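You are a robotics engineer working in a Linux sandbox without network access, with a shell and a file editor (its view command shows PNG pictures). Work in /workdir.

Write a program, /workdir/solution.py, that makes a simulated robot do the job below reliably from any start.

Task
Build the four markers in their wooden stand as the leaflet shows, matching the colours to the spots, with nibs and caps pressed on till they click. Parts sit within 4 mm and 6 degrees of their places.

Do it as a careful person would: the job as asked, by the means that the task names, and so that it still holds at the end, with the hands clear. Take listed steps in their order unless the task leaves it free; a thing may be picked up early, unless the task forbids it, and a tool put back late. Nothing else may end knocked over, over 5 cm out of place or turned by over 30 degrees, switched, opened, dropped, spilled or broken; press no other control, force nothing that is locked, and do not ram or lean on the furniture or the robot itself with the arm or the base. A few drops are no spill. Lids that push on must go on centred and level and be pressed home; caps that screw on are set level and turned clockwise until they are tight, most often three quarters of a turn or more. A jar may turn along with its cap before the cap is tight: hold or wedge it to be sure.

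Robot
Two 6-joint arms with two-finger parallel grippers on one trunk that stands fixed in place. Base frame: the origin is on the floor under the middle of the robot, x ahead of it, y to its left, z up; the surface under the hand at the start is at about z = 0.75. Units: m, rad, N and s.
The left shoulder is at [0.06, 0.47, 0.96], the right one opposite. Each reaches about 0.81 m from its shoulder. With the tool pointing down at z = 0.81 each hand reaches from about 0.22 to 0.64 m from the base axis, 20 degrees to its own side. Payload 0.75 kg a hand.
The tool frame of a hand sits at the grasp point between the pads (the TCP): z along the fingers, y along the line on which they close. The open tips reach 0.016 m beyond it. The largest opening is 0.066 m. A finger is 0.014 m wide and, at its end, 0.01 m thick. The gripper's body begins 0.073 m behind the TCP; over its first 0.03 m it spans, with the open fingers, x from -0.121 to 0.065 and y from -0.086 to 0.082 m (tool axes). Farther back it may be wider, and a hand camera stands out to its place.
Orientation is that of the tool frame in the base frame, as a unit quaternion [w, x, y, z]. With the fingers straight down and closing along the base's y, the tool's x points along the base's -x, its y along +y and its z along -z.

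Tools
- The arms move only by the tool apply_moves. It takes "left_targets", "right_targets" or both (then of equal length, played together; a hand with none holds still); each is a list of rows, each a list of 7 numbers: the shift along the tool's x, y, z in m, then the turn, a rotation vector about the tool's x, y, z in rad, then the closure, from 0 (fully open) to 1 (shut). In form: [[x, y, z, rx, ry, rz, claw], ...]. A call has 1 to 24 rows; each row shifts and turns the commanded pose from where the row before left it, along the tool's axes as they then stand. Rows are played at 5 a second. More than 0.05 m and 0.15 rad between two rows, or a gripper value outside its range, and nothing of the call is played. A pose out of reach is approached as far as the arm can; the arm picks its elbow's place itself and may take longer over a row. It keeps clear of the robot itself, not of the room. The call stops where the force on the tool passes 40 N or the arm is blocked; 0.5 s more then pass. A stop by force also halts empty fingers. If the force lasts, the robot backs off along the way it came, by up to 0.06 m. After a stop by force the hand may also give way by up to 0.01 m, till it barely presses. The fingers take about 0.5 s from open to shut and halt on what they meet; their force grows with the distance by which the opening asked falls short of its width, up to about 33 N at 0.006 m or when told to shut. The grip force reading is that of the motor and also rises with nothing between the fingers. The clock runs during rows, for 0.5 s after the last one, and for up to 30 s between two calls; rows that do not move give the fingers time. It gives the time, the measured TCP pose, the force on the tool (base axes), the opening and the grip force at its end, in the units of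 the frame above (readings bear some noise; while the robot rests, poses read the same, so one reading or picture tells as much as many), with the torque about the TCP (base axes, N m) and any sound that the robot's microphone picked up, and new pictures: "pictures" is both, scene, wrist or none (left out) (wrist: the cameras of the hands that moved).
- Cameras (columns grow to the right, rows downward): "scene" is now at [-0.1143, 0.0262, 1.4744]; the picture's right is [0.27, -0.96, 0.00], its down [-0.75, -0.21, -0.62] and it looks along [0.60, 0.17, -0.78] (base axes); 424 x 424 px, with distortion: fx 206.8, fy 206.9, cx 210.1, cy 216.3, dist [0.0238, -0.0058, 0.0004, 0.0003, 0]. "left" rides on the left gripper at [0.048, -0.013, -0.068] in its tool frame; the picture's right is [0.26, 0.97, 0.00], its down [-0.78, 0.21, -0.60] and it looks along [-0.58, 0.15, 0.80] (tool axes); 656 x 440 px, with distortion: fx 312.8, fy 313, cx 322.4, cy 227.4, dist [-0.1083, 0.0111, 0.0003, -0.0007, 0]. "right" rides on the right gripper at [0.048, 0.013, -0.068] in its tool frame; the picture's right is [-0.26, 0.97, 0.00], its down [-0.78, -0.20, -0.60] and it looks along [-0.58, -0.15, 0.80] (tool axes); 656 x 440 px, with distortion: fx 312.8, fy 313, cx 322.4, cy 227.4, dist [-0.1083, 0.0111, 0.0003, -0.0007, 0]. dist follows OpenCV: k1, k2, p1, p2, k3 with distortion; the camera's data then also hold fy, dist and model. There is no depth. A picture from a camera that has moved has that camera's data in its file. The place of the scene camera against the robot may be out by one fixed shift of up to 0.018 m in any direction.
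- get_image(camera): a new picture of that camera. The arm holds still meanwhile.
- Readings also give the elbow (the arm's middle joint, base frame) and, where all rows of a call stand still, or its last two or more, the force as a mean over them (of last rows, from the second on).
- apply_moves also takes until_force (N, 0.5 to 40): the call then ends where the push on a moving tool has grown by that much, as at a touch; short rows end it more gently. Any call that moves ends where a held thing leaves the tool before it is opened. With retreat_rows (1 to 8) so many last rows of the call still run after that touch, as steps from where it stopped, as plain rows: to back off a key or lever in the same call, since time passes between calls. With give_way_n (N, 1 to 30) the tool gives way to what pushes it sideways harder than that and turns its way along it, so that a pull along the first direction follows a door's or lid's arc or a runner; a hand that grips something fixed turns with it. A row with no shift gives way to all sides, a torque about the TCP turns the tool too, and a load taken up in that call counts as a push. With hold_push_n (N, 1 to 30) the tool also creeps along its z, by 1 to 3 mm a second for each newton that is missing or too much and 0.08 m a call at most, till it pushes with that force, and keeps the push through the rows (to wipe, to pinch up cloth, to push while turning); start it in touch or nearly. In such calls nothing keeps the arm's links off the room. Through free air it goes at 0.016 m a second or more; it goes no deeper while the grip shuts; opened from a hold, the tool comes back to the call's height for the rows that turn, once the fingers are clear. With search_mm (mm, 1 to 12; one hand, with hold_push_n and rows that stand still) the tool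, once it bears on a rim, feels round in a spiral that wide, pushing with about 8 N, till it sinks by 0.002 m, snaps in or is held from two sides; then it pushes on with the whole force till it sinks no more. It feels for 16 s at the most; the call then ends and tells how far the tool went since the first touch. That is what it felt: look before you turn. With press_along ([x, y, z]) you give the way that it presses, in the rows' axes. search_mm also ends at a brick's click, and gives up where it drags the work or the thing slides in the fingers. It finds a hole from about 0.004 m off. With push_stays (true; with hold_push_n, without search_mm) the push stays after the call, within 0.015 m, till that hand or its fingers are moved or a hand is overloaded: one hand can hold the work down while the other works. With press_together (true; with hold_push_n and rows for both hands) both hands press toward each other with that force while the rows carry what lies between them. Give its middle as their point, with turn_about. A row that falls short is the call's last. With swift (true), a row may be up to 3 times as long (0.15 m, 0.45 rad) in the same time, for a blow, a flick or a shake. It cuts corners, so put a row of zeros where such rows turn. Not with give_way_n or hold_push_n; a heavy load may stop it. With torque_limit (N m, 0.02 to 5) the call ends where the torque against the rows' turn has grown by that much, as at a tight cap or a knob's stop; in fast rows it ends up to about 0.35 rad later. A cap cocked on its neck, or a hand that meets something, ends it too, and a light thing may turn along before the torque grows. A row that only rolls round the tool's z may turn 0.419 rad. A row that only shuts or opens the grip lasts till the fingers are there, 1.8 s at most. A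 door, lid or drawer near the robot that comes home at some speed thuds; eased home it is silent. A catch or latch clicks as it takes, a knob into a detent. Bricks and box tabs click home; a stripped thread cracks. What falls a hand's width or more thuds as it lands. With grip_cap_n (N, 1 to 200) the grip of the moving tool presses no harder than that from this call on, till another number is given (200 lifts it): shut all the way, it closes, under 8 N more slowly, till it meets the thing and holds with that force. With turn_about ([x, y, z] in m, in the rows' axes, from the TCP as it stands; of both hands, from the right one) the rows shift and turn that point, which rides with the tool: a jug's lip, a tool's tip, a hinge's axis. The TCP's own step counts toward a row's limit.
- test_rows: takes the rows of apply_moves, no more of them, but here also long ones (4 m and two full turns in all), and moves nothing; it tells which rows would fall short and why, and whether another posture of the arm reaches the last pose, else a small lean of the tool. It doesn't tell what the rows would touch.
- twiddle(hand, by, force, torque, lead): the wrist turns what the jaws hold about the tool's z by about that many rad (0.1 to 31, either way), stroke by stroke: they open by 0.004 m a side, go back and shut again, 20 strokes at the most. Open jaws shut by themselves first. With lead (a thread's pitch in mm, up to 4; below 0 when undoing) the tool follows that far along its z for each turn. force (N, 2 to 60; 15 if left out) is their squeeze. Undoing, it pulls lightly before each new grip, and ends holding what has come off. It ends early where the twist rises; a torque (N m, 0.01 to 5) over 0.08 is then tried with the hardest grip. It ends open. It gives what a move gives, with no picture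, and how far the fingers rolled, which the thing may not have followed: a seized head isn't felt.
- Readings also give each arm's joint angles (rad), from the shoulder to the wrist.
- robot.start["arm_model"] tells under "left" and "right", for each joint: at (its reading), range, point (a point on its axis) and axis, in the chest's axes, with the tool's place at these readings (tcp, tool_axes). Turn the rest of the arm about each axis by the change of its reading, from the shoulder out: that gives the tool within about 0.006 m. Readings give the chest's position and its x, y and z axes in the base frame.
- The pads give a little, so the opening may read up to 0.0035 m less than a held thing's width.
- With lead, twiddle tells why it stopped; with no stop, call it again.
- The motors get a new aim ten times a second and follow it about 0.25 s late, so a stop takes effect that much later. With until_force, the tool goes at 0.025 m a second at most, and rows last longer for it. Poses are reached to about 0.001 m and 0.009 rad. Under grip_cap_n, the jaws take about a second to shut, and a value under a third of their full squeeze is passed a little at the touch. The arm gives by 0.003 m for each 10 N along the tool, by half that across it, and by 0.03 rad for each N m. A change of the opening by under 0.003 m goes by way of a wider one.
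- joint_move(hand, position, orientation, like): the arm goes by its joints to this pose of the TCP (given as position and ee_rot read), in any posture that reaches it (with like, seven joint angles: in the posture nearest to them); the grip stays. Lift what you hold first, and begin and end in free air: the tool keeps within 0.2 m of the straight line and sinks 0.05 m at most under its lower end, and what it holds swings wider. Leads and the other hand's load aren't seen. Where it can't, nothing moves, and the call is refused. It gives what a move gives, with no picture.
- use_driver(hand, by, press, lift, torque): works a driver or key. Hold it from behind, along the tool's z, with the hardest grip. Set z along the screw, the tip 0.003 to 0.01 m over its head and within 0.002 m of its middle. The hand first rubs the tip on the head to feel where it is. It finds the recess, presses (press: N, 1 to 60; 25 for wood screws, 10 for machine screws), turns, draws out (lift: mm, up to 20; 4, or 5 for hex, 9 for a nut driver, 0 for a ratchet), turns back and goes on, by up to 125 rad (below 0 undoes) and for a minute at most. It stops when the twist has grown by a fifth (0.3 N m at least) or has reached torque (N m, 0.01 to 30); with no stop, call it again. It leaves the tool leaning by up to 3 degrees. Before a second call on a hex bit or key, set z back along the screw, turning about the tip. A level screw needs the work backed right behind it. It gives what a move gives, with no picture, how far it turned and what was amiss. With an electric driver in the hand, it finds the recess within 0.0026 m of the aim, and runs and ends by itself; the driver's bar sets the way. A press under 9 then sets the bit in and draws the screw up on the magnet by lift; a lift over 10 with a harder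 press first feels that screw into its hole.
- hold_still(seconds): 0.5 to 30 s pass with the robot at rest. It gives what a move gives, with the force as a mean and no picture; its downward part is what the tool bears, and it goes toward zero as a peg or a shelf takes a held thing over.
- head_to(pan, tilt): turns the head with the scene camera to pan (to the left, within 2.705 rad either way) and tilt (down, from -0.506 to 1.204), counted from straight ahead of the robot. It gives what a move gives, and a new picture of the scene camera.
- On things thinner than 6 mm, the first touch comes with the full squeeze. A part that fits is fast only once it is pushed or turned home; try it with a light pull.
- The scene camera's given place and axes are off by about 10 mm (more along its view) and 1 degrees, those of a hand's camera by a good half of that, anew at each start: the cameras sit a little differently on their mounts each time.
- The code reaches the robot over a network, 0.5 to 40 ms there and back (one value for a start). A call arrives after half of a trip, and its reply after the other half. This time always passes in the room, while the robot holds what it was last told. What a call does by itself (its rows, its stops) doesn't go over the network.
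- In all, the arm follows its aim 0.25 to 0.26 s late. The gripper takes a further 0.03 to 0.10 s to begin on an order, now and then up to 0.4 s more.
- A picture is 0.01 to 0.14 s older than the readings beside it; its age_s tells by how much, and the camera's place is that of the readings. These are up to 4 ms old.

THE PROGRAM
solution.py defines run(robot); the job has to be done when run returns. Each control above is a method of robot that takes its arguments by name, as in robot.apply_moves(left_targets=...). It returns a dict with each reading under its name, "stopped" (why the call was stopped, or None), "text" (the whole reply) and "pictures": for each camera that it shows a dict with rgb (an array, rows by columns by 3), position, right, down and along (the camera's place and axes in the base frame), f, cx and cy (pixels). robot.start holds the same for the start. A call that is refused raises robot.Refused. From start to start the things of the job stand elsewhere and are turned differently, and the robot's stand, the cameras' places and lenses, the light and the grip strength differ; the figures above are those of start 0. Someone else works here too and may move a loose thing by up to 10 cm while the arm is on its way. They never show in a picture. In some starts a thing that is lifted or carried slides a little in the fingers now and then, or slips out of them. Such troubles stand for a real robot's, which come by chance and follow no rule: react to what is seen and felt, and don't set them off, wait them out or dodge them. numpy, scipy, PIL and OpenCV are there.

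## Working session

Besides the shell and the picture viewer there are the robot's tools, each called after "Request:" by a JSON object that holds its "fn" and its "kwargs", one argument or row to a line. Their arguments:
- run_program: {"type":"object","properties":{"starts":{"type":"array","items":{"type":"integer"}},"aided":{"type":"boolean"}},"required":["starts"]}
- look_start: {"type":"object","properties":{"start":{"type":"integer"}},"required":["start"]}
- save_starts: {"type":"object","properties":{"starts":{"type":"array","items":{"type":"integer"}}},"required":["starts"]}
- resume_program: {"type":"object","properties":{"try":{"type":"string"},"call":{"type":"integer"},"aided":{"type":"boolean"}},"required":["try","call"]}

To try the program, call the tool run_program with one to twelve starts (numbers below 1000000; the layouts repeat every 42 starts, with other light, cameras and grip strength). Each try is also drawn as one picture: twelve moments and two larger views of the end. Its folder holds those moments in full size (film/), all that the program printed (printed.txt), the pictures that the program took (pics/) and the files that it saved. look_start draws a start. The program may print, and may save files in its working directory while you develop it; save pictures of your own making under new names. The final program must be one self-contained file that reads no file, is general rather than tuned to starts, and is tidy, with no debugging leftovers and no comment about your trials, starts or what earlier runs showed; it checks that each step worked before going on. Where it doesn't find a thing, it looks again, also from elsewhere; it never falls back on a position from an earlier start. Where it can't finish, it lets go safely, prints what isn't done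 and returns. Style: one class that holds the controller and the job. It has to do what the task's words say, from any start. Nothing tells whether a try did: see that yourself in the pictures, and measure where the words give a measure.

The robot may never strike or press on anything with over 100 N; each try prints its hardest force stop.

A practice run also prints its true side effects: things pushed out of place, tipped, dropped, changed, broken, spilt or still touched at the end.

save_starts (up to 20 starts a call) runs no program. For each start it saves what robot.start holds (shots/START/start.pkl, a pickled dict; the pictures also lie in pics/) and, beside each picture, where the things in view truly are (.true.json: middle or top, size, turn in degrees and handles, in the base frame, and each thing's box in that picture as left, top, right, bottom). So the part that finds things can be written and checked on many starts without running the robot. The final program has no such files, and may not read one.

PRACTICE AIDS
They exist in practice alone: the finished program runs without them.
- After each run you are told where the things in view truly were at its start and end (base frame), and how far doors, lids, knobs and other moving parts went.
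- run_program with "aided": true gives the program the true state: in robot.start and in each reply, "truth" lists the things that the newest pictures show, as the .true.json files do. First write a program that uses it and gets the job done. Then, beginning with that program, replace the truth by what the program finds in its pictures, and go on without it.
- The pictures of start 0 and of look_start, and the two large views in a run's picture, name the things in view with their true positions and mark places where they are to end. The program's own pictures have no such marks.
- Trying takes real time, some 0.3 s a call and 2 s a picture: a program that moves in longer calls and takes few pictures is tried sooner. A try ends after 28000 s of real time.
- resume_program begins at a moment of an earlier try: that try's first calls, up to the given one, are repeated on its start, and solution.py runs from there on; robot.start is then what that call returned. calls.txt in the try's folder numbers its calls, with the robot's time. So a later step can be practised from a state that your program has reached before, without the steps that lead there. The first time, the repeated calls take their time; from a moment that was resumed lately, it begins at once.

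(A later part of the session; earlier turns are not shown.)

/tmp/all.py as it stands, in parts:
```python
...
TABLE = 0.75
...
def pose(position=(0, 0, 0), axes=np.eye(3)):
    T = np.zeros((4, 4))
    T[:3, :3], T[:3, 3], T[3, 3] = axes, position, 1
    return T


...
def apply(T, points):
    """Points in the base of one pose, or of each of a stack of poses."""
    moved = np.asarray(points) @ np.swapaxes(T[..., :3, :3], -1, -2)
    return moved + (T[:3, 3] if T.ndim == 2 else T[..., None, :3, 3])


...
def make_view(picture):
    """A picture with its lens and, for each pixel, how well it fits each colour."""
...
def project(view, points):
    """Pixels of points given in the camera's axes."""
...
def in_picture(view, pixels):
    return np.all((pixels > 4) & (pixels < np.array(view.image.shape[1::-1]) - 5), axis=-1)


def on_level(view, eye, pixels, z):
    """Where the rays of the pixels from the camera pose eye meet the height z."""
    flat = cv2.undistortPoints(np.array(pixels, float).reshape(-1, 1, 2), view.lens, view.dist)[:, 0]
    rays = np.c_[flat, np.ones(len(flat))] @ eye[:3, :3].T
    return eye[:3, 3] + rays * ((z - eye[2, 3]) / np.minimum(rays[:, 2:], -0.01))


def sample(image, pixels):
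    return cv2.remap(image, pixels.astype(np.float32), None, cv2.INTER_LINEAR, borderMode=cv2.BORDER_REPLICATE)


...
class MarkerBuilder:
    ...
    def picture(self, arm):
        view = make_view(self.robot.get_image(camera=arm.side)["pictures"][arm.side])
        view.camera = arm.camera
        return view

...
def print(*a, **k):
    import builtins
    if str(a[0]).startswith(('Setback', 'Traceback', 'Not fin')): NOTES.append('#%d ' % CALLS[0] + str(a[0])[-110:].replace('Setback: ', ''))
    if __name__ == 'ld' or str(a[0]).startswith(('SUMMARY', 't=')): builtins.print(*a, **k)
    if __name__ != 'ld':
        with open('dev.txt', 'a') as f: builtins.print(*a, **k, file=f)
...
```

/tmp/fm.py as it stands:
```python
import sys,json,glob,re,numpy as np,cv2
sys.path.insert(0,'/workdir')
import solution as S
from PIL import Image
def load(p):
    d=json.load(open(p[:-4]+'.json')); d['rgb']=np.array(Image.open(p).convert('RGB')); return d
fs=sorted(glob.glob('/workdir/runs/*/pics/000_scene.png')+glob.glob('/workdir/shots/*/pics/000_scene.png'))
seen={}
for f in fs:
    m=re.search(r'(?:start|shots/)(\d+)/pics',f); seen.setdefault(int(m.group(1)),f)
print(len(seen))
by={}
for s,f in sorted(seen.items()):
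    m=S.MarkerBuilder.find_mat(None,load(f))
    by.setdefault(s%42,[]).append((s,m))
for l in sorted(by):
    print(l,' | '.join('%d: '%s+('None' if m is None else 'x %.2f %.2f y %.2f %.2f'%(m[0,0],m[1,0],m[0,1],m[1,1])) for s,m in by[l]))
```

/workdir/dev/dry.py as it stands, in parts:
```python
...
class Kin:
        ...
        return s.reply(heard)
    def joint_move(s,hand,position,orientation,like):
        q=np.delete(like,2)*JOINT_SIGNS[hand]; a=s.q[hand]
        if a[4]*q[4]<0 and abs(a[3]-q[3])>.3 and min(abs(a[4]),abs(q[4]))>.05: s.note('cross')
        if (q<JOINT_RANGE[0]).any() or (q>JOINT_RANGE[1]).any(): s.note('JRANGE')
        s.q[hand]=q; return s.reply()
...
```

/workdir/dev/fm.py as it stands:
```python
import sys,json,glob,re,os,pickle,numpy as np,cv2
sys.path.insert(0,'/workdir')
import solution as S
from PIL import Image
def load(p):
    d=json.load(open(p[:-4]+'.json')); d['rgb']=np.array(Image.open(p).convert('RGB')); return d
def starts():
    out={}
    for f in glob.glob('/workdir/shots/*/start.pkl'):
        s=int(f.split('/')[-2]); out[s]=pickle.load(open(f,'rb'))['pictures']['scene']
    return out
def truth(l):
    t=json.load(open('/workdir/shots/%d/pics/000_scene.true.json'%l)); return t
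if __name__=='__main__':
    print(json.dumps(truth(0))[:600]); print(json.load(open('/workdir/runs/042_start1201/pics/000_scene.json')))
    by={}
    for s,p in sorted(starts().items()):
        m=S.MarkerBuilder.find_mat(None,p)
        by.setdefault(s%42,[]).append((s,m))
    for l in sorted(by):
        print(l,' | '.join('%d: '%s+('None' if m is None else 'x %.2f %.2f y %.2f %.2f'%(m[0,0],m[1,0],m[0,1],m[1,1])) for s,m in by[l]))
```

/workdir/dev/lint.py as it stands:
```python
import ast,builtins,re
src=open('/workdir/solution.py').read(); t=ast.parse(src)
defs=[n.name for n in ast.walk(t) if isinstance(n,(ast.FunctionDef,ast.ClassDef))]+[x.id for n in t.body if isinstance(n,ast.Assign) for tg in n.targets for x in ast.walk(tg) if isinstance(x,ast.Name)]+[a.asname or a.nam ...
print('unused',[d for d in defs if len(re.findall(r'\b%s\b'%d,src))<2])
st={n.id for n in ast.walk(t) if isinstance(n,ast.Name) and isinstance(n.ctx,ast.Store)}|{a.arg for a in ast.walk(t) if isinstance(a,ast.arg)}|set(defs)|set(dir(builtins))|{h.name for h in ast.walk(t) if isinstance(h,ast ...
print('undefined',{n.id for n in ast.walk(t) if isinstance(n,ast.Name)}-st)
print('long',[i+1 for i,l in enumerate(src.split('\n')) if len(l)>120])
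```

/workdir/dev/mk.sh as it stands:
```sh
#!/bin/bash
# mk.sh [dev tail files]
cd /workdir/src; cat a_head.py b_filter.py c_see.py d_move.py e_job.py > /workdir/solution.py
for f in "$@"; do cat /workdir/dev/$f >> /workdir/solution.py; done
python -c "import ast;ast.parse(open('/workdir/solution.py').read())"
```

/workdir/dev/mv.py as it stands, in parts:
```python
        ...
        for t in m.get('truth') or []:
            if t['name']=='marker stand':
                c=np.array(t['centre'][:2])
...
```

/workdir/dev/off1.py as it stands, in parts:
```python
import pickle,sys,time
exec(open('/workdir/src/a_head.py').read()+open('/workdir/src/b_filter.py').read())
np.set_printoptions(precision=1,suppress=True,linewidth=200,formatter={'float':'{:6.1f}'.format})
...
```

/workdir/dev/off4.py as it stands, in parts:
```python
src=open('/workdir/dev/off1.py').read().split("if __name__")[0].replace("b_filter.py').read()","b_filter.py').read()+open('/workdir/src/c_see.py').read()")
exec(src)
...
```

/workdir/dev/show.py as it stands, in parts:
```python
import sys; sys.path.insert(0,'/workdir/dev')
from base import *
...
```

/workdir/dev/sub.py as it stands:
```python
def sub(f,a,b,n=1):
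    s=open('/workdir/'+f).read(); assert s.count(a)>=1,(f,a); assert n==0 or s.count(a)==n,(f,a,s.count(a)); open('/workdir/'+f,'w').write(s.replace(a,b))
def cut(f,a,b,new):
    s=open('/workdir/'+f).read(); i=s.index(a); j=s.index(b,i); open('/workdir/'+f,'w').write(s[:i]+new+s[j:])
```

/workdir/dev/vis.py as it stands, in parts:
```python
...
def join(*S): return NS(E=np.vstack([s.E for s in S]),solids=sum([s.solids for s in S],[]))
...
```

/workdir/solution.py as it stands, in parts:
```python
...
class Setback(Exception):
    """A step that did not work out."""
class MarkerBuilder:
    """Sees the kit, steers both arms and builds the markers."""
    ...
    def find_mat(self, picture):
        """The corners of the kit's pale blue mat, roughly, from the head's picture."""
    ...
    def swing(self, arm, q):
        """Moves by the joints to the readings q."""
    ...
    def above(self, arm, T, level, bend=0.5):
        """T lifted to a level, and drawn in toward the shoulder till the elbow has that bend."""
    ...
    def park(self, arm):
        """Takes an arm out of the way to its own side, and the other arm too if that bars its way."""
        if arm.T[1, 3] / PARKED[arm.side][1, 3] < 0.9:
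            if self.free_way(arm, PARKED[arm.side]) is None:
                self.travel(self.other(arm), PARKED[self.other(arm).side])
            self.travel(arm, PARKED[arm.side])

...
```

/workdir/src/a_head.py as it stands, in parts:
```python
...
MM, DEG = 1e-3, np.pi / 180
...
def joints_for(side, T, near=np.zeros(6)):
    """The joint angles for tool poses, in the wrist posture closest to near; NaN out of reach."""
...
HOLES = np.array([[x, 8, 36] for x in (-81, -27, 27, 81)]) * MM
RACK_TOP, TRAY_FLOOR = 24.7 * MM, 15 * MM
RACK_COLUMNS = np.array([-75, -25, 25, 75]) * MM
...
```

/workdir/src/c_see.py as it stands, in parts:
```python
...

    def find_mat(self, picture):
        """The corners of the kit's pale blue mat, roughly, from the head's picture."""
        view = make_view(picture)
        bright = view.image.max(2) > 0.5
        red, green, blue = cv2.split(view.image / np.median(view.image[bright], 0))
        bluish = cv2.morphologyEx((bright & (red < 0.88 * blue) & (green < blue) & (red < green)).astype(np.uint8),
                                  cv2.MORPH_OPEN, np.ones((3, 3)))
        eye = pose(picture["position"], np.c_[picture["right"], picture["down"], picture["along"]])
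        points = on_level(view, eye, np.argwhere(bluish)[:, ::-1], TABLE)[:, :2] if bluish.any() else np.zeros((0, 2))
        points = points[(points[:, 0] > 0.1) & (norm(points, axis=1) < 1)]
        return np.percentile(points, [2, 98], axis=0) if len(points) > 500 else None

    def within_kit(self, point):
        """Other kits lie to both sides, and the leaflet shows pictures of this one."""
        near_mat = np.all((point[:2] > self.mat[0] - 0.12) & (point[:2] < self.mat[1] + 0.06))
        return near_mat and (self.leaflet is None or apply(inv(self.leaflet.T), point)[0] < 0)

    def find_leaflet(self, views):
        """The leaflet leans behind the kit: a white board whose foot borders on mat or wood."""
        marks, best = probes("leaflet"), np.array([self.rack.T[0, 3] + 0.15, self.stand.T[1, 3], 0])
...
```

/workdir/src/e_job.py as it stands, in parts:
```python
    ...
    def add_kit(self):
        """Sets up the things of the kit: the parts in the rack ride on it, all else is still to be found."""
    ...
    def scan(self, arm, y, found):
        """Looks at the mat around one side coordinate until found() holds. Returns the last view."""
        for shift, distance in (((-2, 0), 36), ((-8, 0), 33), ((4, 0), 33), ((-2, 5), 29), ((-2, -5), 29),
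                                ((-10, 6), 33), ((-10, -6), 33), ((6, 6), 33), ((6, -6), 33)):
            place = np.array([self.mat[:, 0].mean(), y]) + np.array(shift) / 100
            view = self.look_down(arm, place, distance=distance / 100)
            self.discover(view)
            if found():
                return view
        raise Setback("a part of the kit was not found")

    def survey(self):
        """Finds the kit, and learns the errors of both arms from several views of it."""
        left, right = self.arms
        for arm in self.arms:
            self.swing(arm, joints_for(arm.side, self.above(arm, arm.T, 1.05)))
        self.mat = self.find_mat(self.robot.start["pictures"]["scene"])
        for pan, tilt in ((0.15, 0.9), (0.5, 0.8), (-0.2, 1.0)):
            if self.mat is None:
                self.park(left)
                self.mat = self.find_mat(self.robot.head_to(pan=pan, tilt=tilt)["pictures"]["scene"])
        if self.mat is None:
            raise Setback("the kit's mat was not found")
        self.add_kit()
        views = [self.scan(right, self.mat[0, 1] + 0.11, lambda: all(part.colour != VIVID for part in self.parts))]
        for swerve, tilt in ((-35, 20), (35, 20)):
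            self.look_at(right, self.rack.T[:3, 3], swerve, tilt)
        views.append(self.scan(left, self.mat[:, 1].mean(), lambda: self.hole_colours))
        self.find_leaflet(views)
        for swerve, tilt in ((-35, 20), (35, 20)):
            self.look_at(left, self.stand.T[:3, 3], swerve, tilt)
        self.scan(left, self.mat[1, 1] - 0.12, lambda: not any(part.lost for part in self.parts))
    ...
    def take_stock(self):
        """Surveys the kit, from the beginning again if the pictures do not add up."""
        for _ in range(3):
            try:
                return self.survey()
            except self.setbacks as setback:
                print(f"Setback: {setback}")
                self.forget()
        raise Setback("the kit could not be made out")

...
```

Request:
{"fn": "save_starts", "kwargs": {
  "starts": [5159,5160,5161,5162,5163,5164,5165,5166,5167,5168,5169,5170,5171,5172,5173,5174,5175,5176,5177,5178]
}}

```text
shots/5159: start.pkl, pics/000_scene.true.json, pics/000_right.true.json, pics/000_left.true.json
shots/5160: start.pkl, pics/000_scene.true.json, pics/000_right.true.json, pics/000_left.true.json
shots/5161: start.pkl, pics/000_scene.true.json, pics/000_right.true.json, pics/000_left.true.json
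shots/5162: start.pkl, pics/000_scene.true.json, pics/000_right.true.json, pics/000_left.true.json
shots/5163: start.pkl, pics/000_scene.true.json, pics/000_right.true.json, pics/000_left.true.json
shots/5164: start.pkl, pics/000_scene.true.json, pics/000_right.true.json, pics/000_left.true.json
shots/5165: start.pkl, pics/000_scene.true.json, pics/000_right.true.json, pics/000_left.true.json
shots/5166: start.pkl, pics/000_scene.true.json, pics/000_right.true.json, pics/000_left.true.json
shots/5167: start.pkl, pics/000_scene.true.json, pics/000_right.true.json, pics/000_left.true.json
shots/5168: start.pkl, pics/000_scene.true.json, pics/000_right.true.json, pics/000_left.true.json
shots/5169: start.pkl, pics/000_scene.true.json, pics/000_right.true.json, pics/000_left.true.json
shots/5170: start.pkl, pics/000_scene.true.json, pics/000_right.true.json, pics/000_left.true.json
shots/5171: start.pkl, pics/000_scene.true.json, pics/000_right.true.json, pics/000_left.true.json
shots/5172: start.pkl, pics/000_scene.true.json, pics/000_right.true.json, pics/000_left.true.json
shots/5173: start.pkl, pics/000_scene.true.json, pics/000_right.true.json, pics/000_left.true.json
shots/5174: start.pkl, pics/000_scene.true.json, pics/000_right.true.json, pics/000_left.true.json
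shots/5175: start.pkl, pics/000_scene.true.json, pics/000_right.true.json, pics/000_left.true.json
shots/5176: start.pkl, pics/000_scene.true.json, pics/000_right.true.json, pics/000_left.true.json
shots/5177: start.pkl, pics/000_scene.true.json, pics/000_right.true.json, pics/000_left.true.json
shots/5178: start.pkl, pics/000_scene.true.json, pics/000_right.true.json, pics/000_left.true.json
```

```bash
cd /workdir; cat > dev/fm2.py <<'E'
import sys; sys.path.insert(0,'/workdir/dev')
from fm import *
from solution import *
ST=starts()
def ref(s):
    t=json.load(open('/workdir/shots/%d/pics/000_scene.true.json'%s))['things']
    for u in t:
        if u['name']=='green ink cartridge': return np.array(u['centre'][:2])
        if u['name']=='orange ink cartridge': return np.array(u['centre'][:2])+[0,.05]
        if u['name']=='purple ink cartridge': return np.array(u['centre'][:2])+[0,.15]
REF={l:next(r for r in (ref(s) for s in sorted(ST) if s%42==l) if r is not None) for l in range(42)}
def report(fn,name):
    rows=[];bad=[]
    for s,p in sorted(ST.items()):
        m=fn(p)
        if m is None: bad.append((s,None)); continue
        rows.append([s,*(m-REF[s%42]).ravel()])
    R=np.array(rows); med=np.median(R[:,1:],0)
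    print(name,len(R),'median',med.round(3),'min',R[:,1:].min(0).round(3),'max',R[:,1:].max(0).round(3),'none',bad)
    for r in R:
        if abs(r[1:]-med)[[1,3]].max()>.05: print('  ',int(r[0]),r[1:].round(2))
if __name__=='__main__':
    report(lambda p:S.MarkerBuilder.find_mat(None,p),'now')
    # stand and tray relative to the reference
    d=[]
    for l in range(42):
        t={u['name']:u for u in json.load(open('/workdir/shots/%d/pics/000_scene.true.json'%l))['things']}
        if 'marker stand' in t: d.append(np.array(t['marker stand']['centre'][:2])-REF[l])
    d=np.array(d); print('stand',d.min(0),d.max(0))
E
python dev/fm2.py
```

```text
now 242 median [-0.192 -0.182  0.123  0.521] min [-0.237 -0.216  0.073  0.48 ] max [-0.125 -0.14   0.179  0.889] none []
   1201 [-0.2  -0.18  0.11  0.89]
   5050 [-0.15 -0.19  0.12  0.7 ]
stand [-0.133  0.108] [0.058 0.247]
```

```bash
cd /workdir; cat > dev/fm3.py <<'E'
import sys; sys.path.insert(0,'/workdir/dev')
from fm2 import *
def find_mat(picture):
    view = make_view(picture)
    bright = view.image.max(2) > 0.5
    red, green, blue = cv2.split(view.image / np.median(view.image[bright], 0))
    blueness = cv2.erode(bright * (red < green) * (green < blue) * (1 - red / (blue + 1e-3)), np.ones((2, 2)))
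    eye = pose(picture["position"], np.c_[picture["right"], picture["down"], picture["along"]])
    x, y = np.meshgrid(np.arange(0.2, 0.8, 0.005), np.arange(-0.8, 1, 0.005))
    pixels = project(view, apply(inv(eye), np.dstack([x, y, 0 * x + TABLE])))
    blueness = sample(blueness, pixels) * in_picture(view, pixels)
    level = np.percentile(blueness, 96)
    mat = blueness > 0.65 * level
    span = np.convolve(mat.sum(1), np.ones(150), "same")
    mat &= abs(y - y[span.argmax(), 0]) < 0.39
    L.append((level,mat.sum()))
    return np.percentile(np.c_[x[mat], y[mat]], [2, 98], axis=0)
L=[]
report(find_mat,'new'); L=np.array(L); print(np.percentile(L,[0,1,5,50,95,100],axis=0).round(2))
def find_mat2(picture):
    view = make_view(picture)
    bright = view.image.max(2) > 0.5
    red, green, blue = cv2.split(view.image / np.median(view.image[bright], 0))
    bluish = cv2.morphologyEx((bright & (red < 0.88 * blue) & (green < blue) & (red < green)).astype(np.uint8),
                              cv2.MORPH_OPEN, np.ones((3, 3)))
    eye = pose(picture["position"], np.c_[picture["right"], picture["down"], picture["along"]])
    points = on_level(view, eye, np.argwhere(bluish)[:, ::-1], TABLE)[:, :2] if bluish.any() else np.zeros((0, 2))
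    points = points[(points[:, 0] > 0.1) & (norm(points, axis=1) < 1)]
    C.append(len(points)); V.append(np.median(view.image.max(2)[bluish>0]))
    middle = max(np.arange(-0.4, 0.6, 0.01), key=lambda y: np.sum(abs(points[:, 1] - y) < 0.36))
    points = points[abs(points[:, 1] - middle) < 0.39]
    return np.percentile(points, [2, 98], axis=0) if len(points) > 500 else None
C=[];V=[]
report(find_mat2,'win'); print(np.percentile(C,[0,1,5,50,95,100]),np.percentile(V,[0,1,5,50,95,100]).round(2))
E
python dev/fm3.py
```

```text
new 242 median [-0.19  -0.172  0.115  0.51 ] min [-0.22  -0.21   0.065  0.47 ] max [-0.125 -0.135  0.17   0.555] none []
[[1.90000e-01 3.25500e+03]
 [2.20000e-01 3.32028e+03]
 [2.50000e-01 3.70120e+03]
 [2.80000e-01 4.52050e+03]
 [2.90000e-01 5.25870e+03]
 [3.00000e-01 5.50800e+03]]
win 242 median [-0.192 -0.181  0.123  0.521] min [-0.24  -0.216  0.073  0.48 ] max [-0.125 -0.14   0.179  0.56 ] none []
[2744.   3224.06 3524.65 5169.5  7608.75 8755.  ] [0.66 0.68 0.72 0.85 0.95 1.  ]
```

```bash
cd /workdir/dev; cat sub.py; cat tail.py | head -120; cat x0.py; grep -n "find_mat\|take_stock\|survey" *.py | grep -v solution_ | head -20
```

```text
def sub(f,a,b,n=1):
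    s=open('/workdir/'+f).read(); assert s.count(a)>=1,(f,a); assert n==0 or s.count(a)==n,(f,a,s.count(a)); open('/workdir/'+f,'w').write(s.replace(a,b))
def cut(f,a,b,new):
    s=open('/workdir/'+f).read(); i=s.index(a); j=s.index(b,i); open('/workdir/'+f,'w').write(s[:i]+new+s[j:])


# ============================ development tail
import pickle, os, time, glob, traceback
np.set_printoptions(precision=1, suppress=True, linewidth=200, formatter={'float': '{:.1f}'.format})
import sys, types
sys.modules['devmod'] = types.ModuleType('devmod'); sys.modules['devmod'].Record = Record; Record.__module__ = 'devmod'
NOTES = []
def print(*a, **k):
    import builtins
    if str(a[0]).startswith(('Setback', 'Traceback', 'Not fin')): NOTES.append('#%d ' % CALLS[0] + str(a[0])[-110:].replace('Setback: ', ''))
    if __name__ == 'ld' or str(a[0]).startswith(('SUMMARY', 't=')): builtins.print(*a, **k)
    if __name__ != 'ld':
        with open('dev.txt', 'a') as f: builtins.print(*a, **k, file=f)
CALLS = [0]
def truth_pose(t):
    R = turn(UP * t['yaw'] * DEG)
    if t['name'].endswith('barrel') and t['tilt'] > 45: R = R @ turn([-np.pi / 2, 0, 0])
    return pose(np.array(t['centre']) - R[:, 2] * t['size'][2] / 2, R)
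def draw(B, view, sc=2):
    im = cv2.resize((view.image * 255).astype(np.uint8), None, fx=sc, fy=sc, interpolation=cv2.INTER_CUBIC)
    for t in B.solids():
        if t.kind == 'palm': continue
        e = visible_edges(view, view.camera.T, t, [s for s in B.solids() if s is not view.camera.parent.palm])
        if not len(e.points): continue
        find_edges(view, e, 3); _, w, _ = edge_errors(view, inv(view.camera.T) @ t.T, e, .8)
        for p, k in zip(e.pixels, w): cv2.circle(im, tuple(int(round(x)) for x in (p + .5) * sc - .5), 1, (0, 255, 0) if k > .5 else (255, 0, 0), -1)
    return im
class Proxy:
    def __init__(self, robot, n=0):
        self.r, self.n, self.start, self.Refused, self.truth, self.t, self.log = robot, n, robot.start, robot.Refused, {}, 0, []
    def __getattr__(self, name):
        def call(*a, **k):
            try: m = getattr(self.r, name)(*a, **k)
            except self.Refused as e:
                self.log.append((self.n, 'refused', k, str(e))); print('   refused after #%d' % self.n, e); NOTES.append('#%d refused' % self.n); raise
            self.n += 1; CALLS[0] = self.n
            self.last = m
            if m.get('truth'): self.truth = m['truth']
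            self.t = m.get('t', self.t)
            self.log.append((self.n, name, k, {a: b for a, b in m.items() if a not in ('pictures', 'arm_model')}))
            extra = [l for l in m.get('text', '').split('\n') if l and not l.startswith(('t:', 'left_', 'right_', 'chest', 'head', 'left joints allow', 'right joints allow', 'stops so far'))]
            if name != 'get_image' and (extra or m.get('stopped')): print('   #%d' % self.n, m.get('stopped'), extra)
            return m
        return call
def nm(p): return (COLOUR_NAMES[p.colour][:2] if p.colour < 4 else '') + p.kind[:4]
def truth_of(B, p):
    c = [t for t in B.robot.truth if t['name'].endswith(p.kind) and (p.colour >= 4 or t['name'].startswith(COLOUR_NAMES[p.colour]))]
    mid = apply(p.T, p.shape.middle)
    return min(c, key=lambda t: norm(t['centre'] - mid)) if c else None
def err(B, p):
    t = truth_of(B, p)
    return '%s e%s' % (nm(p), (apply(p.T, p.shape.middle) - t['centre']) * 1000) + ' z%.0f t%s' % (t['centre'][2] * 1000 - 750 - t['size'][2] * 500, t['tilt']) if t else nm(p) + ' ?'
class Dev(MarkerBuilder):
    verbose, focus, overlay, saving = 1, None, False, True
    def look(self, arm):
        T0 = arm.T.copy(); t0 = time.process_time()
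        self.shares = {}
        view = super().look(arm)
        if self.overlay and self.overlay(self.robot.n): cv2.imwrite('/tmp/o%03d.jpg' % self.robot.n, draw(self, view)[..., ::-1])
        if self.verbose:
            f = self.focus
            print(' #%d look %s jump%s' % (self.robot.n, arm.side[0], (arm.T[:3, 3] - T0[:3, 3]) * 1000), 'R%s S%s n%d' % (*('?YN'[(t.seen is not None) + (t.seen is False)] for t in (self.rack, self.stand)), sum(bool(p.seen) for p in self.parts)), 'miss', [nm(p) for p in self.parts if p.seen is False],
                  '' if f is None else '%s sh%s' % (err(self, f), self.shares.get(id(f))), err(self, self.stand) if not self.stand.lost else '')
        return view
    def match(self, view, thing, least=GOOD_FIT, guess=None):
        s = super().match(view, thing, least, guess)
        if self.verbose > 2: print('      match', nm(thing), 'least %.2f' % least, guess is not None, s and round(float(s), 2))
        if hasattr(self, 'shares'): self.shares[id(thing)] = s and round(float(s), 2)
        return s
    def steer(self, arm, q, goals, pace):
        r = super().steer(arm, q, goals, pace)
        if self.verbose > 1 or getattr(self, 'lowering', 0):
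            print(' #%d steer miss%s rot%s F%s' % (self.robot.n, (arm.T[:3, 3] - goals[-1][:3, 3]) * 1000, step_between(goals[-1], arm.T)[3:] / DEG, self.reply[arm.side + '_force']), self.miss(self.job) * 1000 if getattr(self, 'lowering', 0) else '')
        return r
    def move(self, plan):
        self.focus, self.job = plan.part, plan
        self.save()
        print('MOVE #%d' % self.robot.n, nm(plan.part), plan.arm.side, 'tilt %.0f h %.0f drop %.0f hole %s merit %.2f t=%.0f' % (np.arccos(-plan.grip[2, 2]) / DEG, plan.grip[2, 3] * 1000, plan.drop * 1000, plan.seat.hole, plan.merit, self.robot.t))
        return super().move(plan)
    def lower(self, plan):
        t = truth_of(self, plan.part)
        print('  LOWER #%d est miss' % self.robot.n, self.miss(plan)[:2] * 1000)
        self.lowering = 1
        try: return super().lower(plan)
        finally: self.lowering = 0
    def search(self, thing):
        print('SEARCH #%d' % self.robot.n, nm(thing)); self.focus = thing
        super().search(thing)
        print('FOUND #%d' % self.robot.n, err(self, thing), thing.parent and thing.parent.kind, thing.hole)
    def regroup(self):
        self.save(); print('REGROUP #%d' % self.robot.n)
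        return super().regroup()
    def save(self):
        if not self.saving: return
        d = {k: v for k, v in self.__dict__.items() if k not in ('robot', 'reply', 'overlay', 'setbacks')}
        pickle.dump(d, open('s%03d.pkl' % self.robot.n, 'wb'))
def begin(robot, resume=None):
    if resume:
        B = Dev.__new__(Dev); B.__dict__.update(pickle.load(open('/workdir/runs/%s/s%03d.pkl' % resume, 'rb'))); B.robot = Proxy(robot, resume[1]); B.setbacks = Setback, robot.Refused
        if 'left_width' in robot.start: B.read(robot.start)
    else:
        B = Dev(Proxy(robot)); B.robot.log.append((0, 'start', {}, {a: b for a, b in robot.start.items() if a not in ('pictures', 'arm_model')}))
    return B
def run(robot):
    B = begin(robot, RESUME)
    try: main(B)
    except Exception: print(traceback.format_exc()[-700:])
    finally: print('SUMMARY', [l for l in NOTES]); pickle.dump(B.robot.log, open('log.pkl', 'wb')); print('t=%.0f calls=%d cpu=%.0f' % (B.robot.t, B.robot.n, time.process_time()))
RESUME=None
def main(B):
    B.work()
cs.py:1:# colour samples of the materials from replayed surveys
cs.py:18:    B.add_kit(); B.mat=B.find_mat(loadpic('/workdir/runs/%s/pics/000_scene.png'%run)); views=[]
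fm.py:18:        m=S.MarkerBuilder.find_mat(None,p)
fm2.py:23:    report(lambda p:S.MarkerBuilder.find_mat(None,p),'now')
fm3.py:3:def find_mat(picture):
fm3.py:19:report(find_mat,'new'); L=np.array(L); print(np.percentile(L,[0,1,5,50,95,100],axis=0).round(2))
fm3.py:20:def find_mat2(picture):
fm3.py:34:report(find_mat2,'win'); print(np.percentile(C,[0,1,5,50,95,100]),np.percentile(V,[0,1,5,50,95,100]).round(2))
q2.py:7:    m=MarkerBuilder.find_mat(None,d['pictures']['scene'])
rp.py:9:    if not n0: B.take_stock()
rs.py:1:# replays the survey pictures of runs with the current vision code
rs.py:6:    B.add_kit(); B.mat=B.find_mat(loadpic('/workdir/runs/%s/pics/000_scene.png'%run))
rs.py:11:        if name=='head_to': B.mat=B.find_mat(R.head_to()['pictures']['scene']); continue
x1.py:3:    B.survey(); print('SURVEYED t=%.0f'%B.robot.t)
x6.py:21:        if not RESUME: B.take_stock()
x7.py:24:        if not RESUME: B.take_stock()
```

```bash
cd /workdir/dev; cat > /tmp/ed.py <<'E'
import sys; sys.path.insert(0,'/workdir/dev')
from sub import *
cut('src/c_see.py','    def find_mat(self, picture):','    def within_kit','''    def find_mat(self, picture):
        """The corners of the kit's pale blue mat, roughly: the bluest stretch of table in the head's picture."""
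        view = make_view(picture)
        bright = view.image.max(2) > 0.7 * np.percentile(view.image.max(2), 85)
        red, green, blue = cv2.split(view.image / np.median(view.image[bright], 0))
        blueness = cv2.erode((bright & (red < green) & (green < blue)) * (1 - red / (blue + 1e-3)), np.ones((2, 2)))
        eye = pose(picture["position"], np.c_[picture["right"], picture["down"], picture["along"]])
        x, y = np.meshgrid(np.arange(200, 800, 5) * MM, np.arange(-800, 1000, 5) * MM)
        pixels = project(view, apply(inv(eye), np.dstack([x, y, np.full(x.shape, TABLE)])))
        blueness = sample(blueness, pixels) * in_picture(view, pixels)
        level = np.percentile(blueness, 96)
        if level < 0.08:
            raise Setback("the kit's mat was not found")
        mat = blueness > 0.65 * level
        middle = max(y[:, 0], key=lambda middle: np.sum(abs(y[mat] - middle) < MAT_LENGTH / 2))
        mat &= abs(y - middle) < MAT_LENGTH / 2 + 0.03
        return np.percentile(np.c_[x[mat], y[mat]], [2, 98], axis=0)

''')
sub('src/a_head.py','RACK_TOP, TRAY_FLOOR = 24.7 * MM, 15 * MM','RACK_TOP, TRAY_FLOOR, MAT_LENGTH = 24.7 * MM, 15 * MM, 0.72')
cut('src/e_job.py','    def survey(self):','        self.add_kit()','''    def survey(self, head):
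        """Finds the kit, and learns the errors of both arms from several views of it.

        The first overview is the picture of the start, or a new one if the head's pan and tilt are given.
        """
        left, right = self.arms
        for arm in self.arms:
            self.swing(arm, joints_for(arm.side, self.above(arm, arm.T, 1.05)))
        overview = self.robot.start
        if head:
            self.park(left)
            self.park(right)
            overview = self.robot.head_to(pan=head[0], tilt=head[1])
        self.mat = self.find_mat(overview["pictures"]["scene"])
''')
sub('src/e_job.py','''        for _ in range(3):
            try:
                return self.survey()''','''        for head in (None, (0.15, 0.9), (0.4, 0.8), (-0.1, 1.0)):
            try:
                return self.survey(head)''')
sub('src/e_job.py','''((-10, 6), 33), ((-10, -6), 33), ((6, 6), 33), ((6, -6), 33)):''','''((-10, 6), 33), ((-10, -6), 33), ((6, 6), 33), ((6, -6), 33),
                                ((-2, 14), 34), ((-2, -14), 34)):''')
E
python /tmp/ed.py; ./mk.sh; python lint.py; python fm2.py; grep -n "^class Setback" ../solution.py; sed -n '/def side_view/,/taking stock/p' ../solution.py | tail -4
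```

```text
unused ['run', '__init__', 'ORANGE', 'PURPLE', 'GREEN', 'BLUE']
undefined set()
long []
now 242 median [-0.19  -0.17   0.115  0.51 ] min [-0.22  -0.21   0.065  0.47 ] max [-0.12  -0.13   0.17   0.555] none []
stand [-0.133  0.108] [0.058 0.247]
543:class Setback(Exception):
                 and self.arms_gap(holder, descent, joints_for(arm.side, poses[k])) > ARM_BERTH + 5 * MM)
        first = 3 * holder.held.failures
        return next((T for T in islice(views, first, first + 20) if self.free_way(arm, T)), None)
    # --------------------------------------------------------------------------------- taking stock
```

```bash
cd /workdir/dev; printf '\n' | cat - ../src/e_job.py > /tmp/e && cp /tmp/e ../src/e_job.py; ./mk.sh; python lint.py; cat > ex.py <<'E'
import glob,pickle,numpy as np,cv2
D={}
for f in glob.glob('/workdir/shots/*/start.pkl'):
    s=int(f.split('/')[-2]); d=pickle.load(open(f,'rb'))
    for c in('left','right'):
        im=d['pictures'][c]['rgb'].astype(np.float32)/255
        g=im.mean(2); b=cv2.GaussianBlur(g,(0,0),1.2)
        dark=cv2.erode((b<.2).astype(np.uint8),np.ones((9,9)))>0
        noise=np.std((g-b)[dark])
        gr=np.hypot(cv2.Sobel(g,-1,1,0),cv2.Sobel(g,-1,0,1)); gb=np.hypot(cv2.Sobel(b,-1,1,0),cv2.Sobel(b,-1,0,1))
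        sharp=np.percentile(gr,99.5)/np.percentile(gb,99.5)
        m=(b>.3); lg=np.log(im[m]+.01).mean(0)
        D[s,c]=np.array([lg.mean(),lg[0]-lg[2],lg[1]-(lg[0]+lg[2])/2,np.log(np.median(g[dark])),noise*100,sharp,(im.max(2)>.99).mean(),d['pictures'][c]['f']/300,*d[c+'_position']])
keys=sorted(D); R={}
for s,c in keys:
    grp=np.array([D[k] for k in keys if k[1]==c and k[0]%42==s%42]); r=D[s,c].copy(); r[:4]-=np.median(grp,0)[:4]; r[8:]-=np.median(grp,0)[8:]; R[s,c]=r
A=np.array([R[k] for k in keys]); print('pos spread',A[:,8:].std(0))
for j,n in enumerate(['bright','warm','green','finger','noise','sharp','sat','f']):
    o=np.argsort(A[:,j]); print(n,'med %.2f'%np.median(A[:,j]),'LOW',' '.join('%d%s:%.2f'%(keys[i][0],keys[i][1][0],A[i,j]) for i in o[:4]),'HIGH',' '.join('%d%s:%.2f'%(keys[i][0],keys[i][1][0],A[i,j]) for i in o[::-1][:5]))
E
python ex.py
```

```text
unused ['run', '__init__', 'ORANGE', 'PURPLE', 'GREEN', 'BLUE']
undefined set()
long []
pos spread [0.03399009 0.08912731 0.03196809]
bright med 0.00 LOW 16l:-0.25 5063l:-0.22 35l:-0.21 5018r:-0.21 HIGH 5160l:0.22 5113r:0.21 36l:0.21 5129r:0.21 5047r:0.20
warm med 0.00 LOW 5031r:-0.16 5025r:-0.16 5050r:-0.16 5163r:-0.16 HIGH 5028r:0.21 40l:0.18 5024l:0.17 5113l:0.16 5060r:0.15
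green med 0.00 LOW 9r:-0.05 31r:-0.04 2r:-0.04 5167r:-0.04 HIGH 5010r:0.05 5008r:0.04 5009r:0.04 5152l:0.03 4l:0.03
finger med 0.00 LOW 5017l:-0.38 5089l:-0.30 16l:-0.27 5172r:-0.25 HIGH 5098l:0.33 5160l:0.28 5171l:0.22 5083r:0.21 5055r:0.19
noise med 0.37 LOW 5039l:0.27 5137r:0.27 14l:0.28 32l:0.28 HIGH 5162l:0.64 5093l:0.63 5058r:0.63 5016r:0.62 34l:0.61
sharp med 1.58 LOW 5062r:1.30 5015l:1.32 5067r:1.32 5137r:1.33 HIGH 5069l:1.89 60l:1.88 5159l:1.87 5093l:1.87 5140r:1.87
sat med 0.02 LOW 16l:0.00 16r:0.00 21r:0.00 22l:0.00 HIGH 5113r:0.55 35r:0.53 5037r:0.45 56l:0.43 5020l:0.42
f med 1.04 LOW 0l:1.04 0r:1.04 1l:1.04 1r:1.04 HIGH 5178r:1.04 5178l:1.04 5177r:1.04 5177l:1.04 5176r:1.04
```

```bash
cd /workdir/dev; ./mk.sh tail.py x0.py
```

```text
(no output)
```

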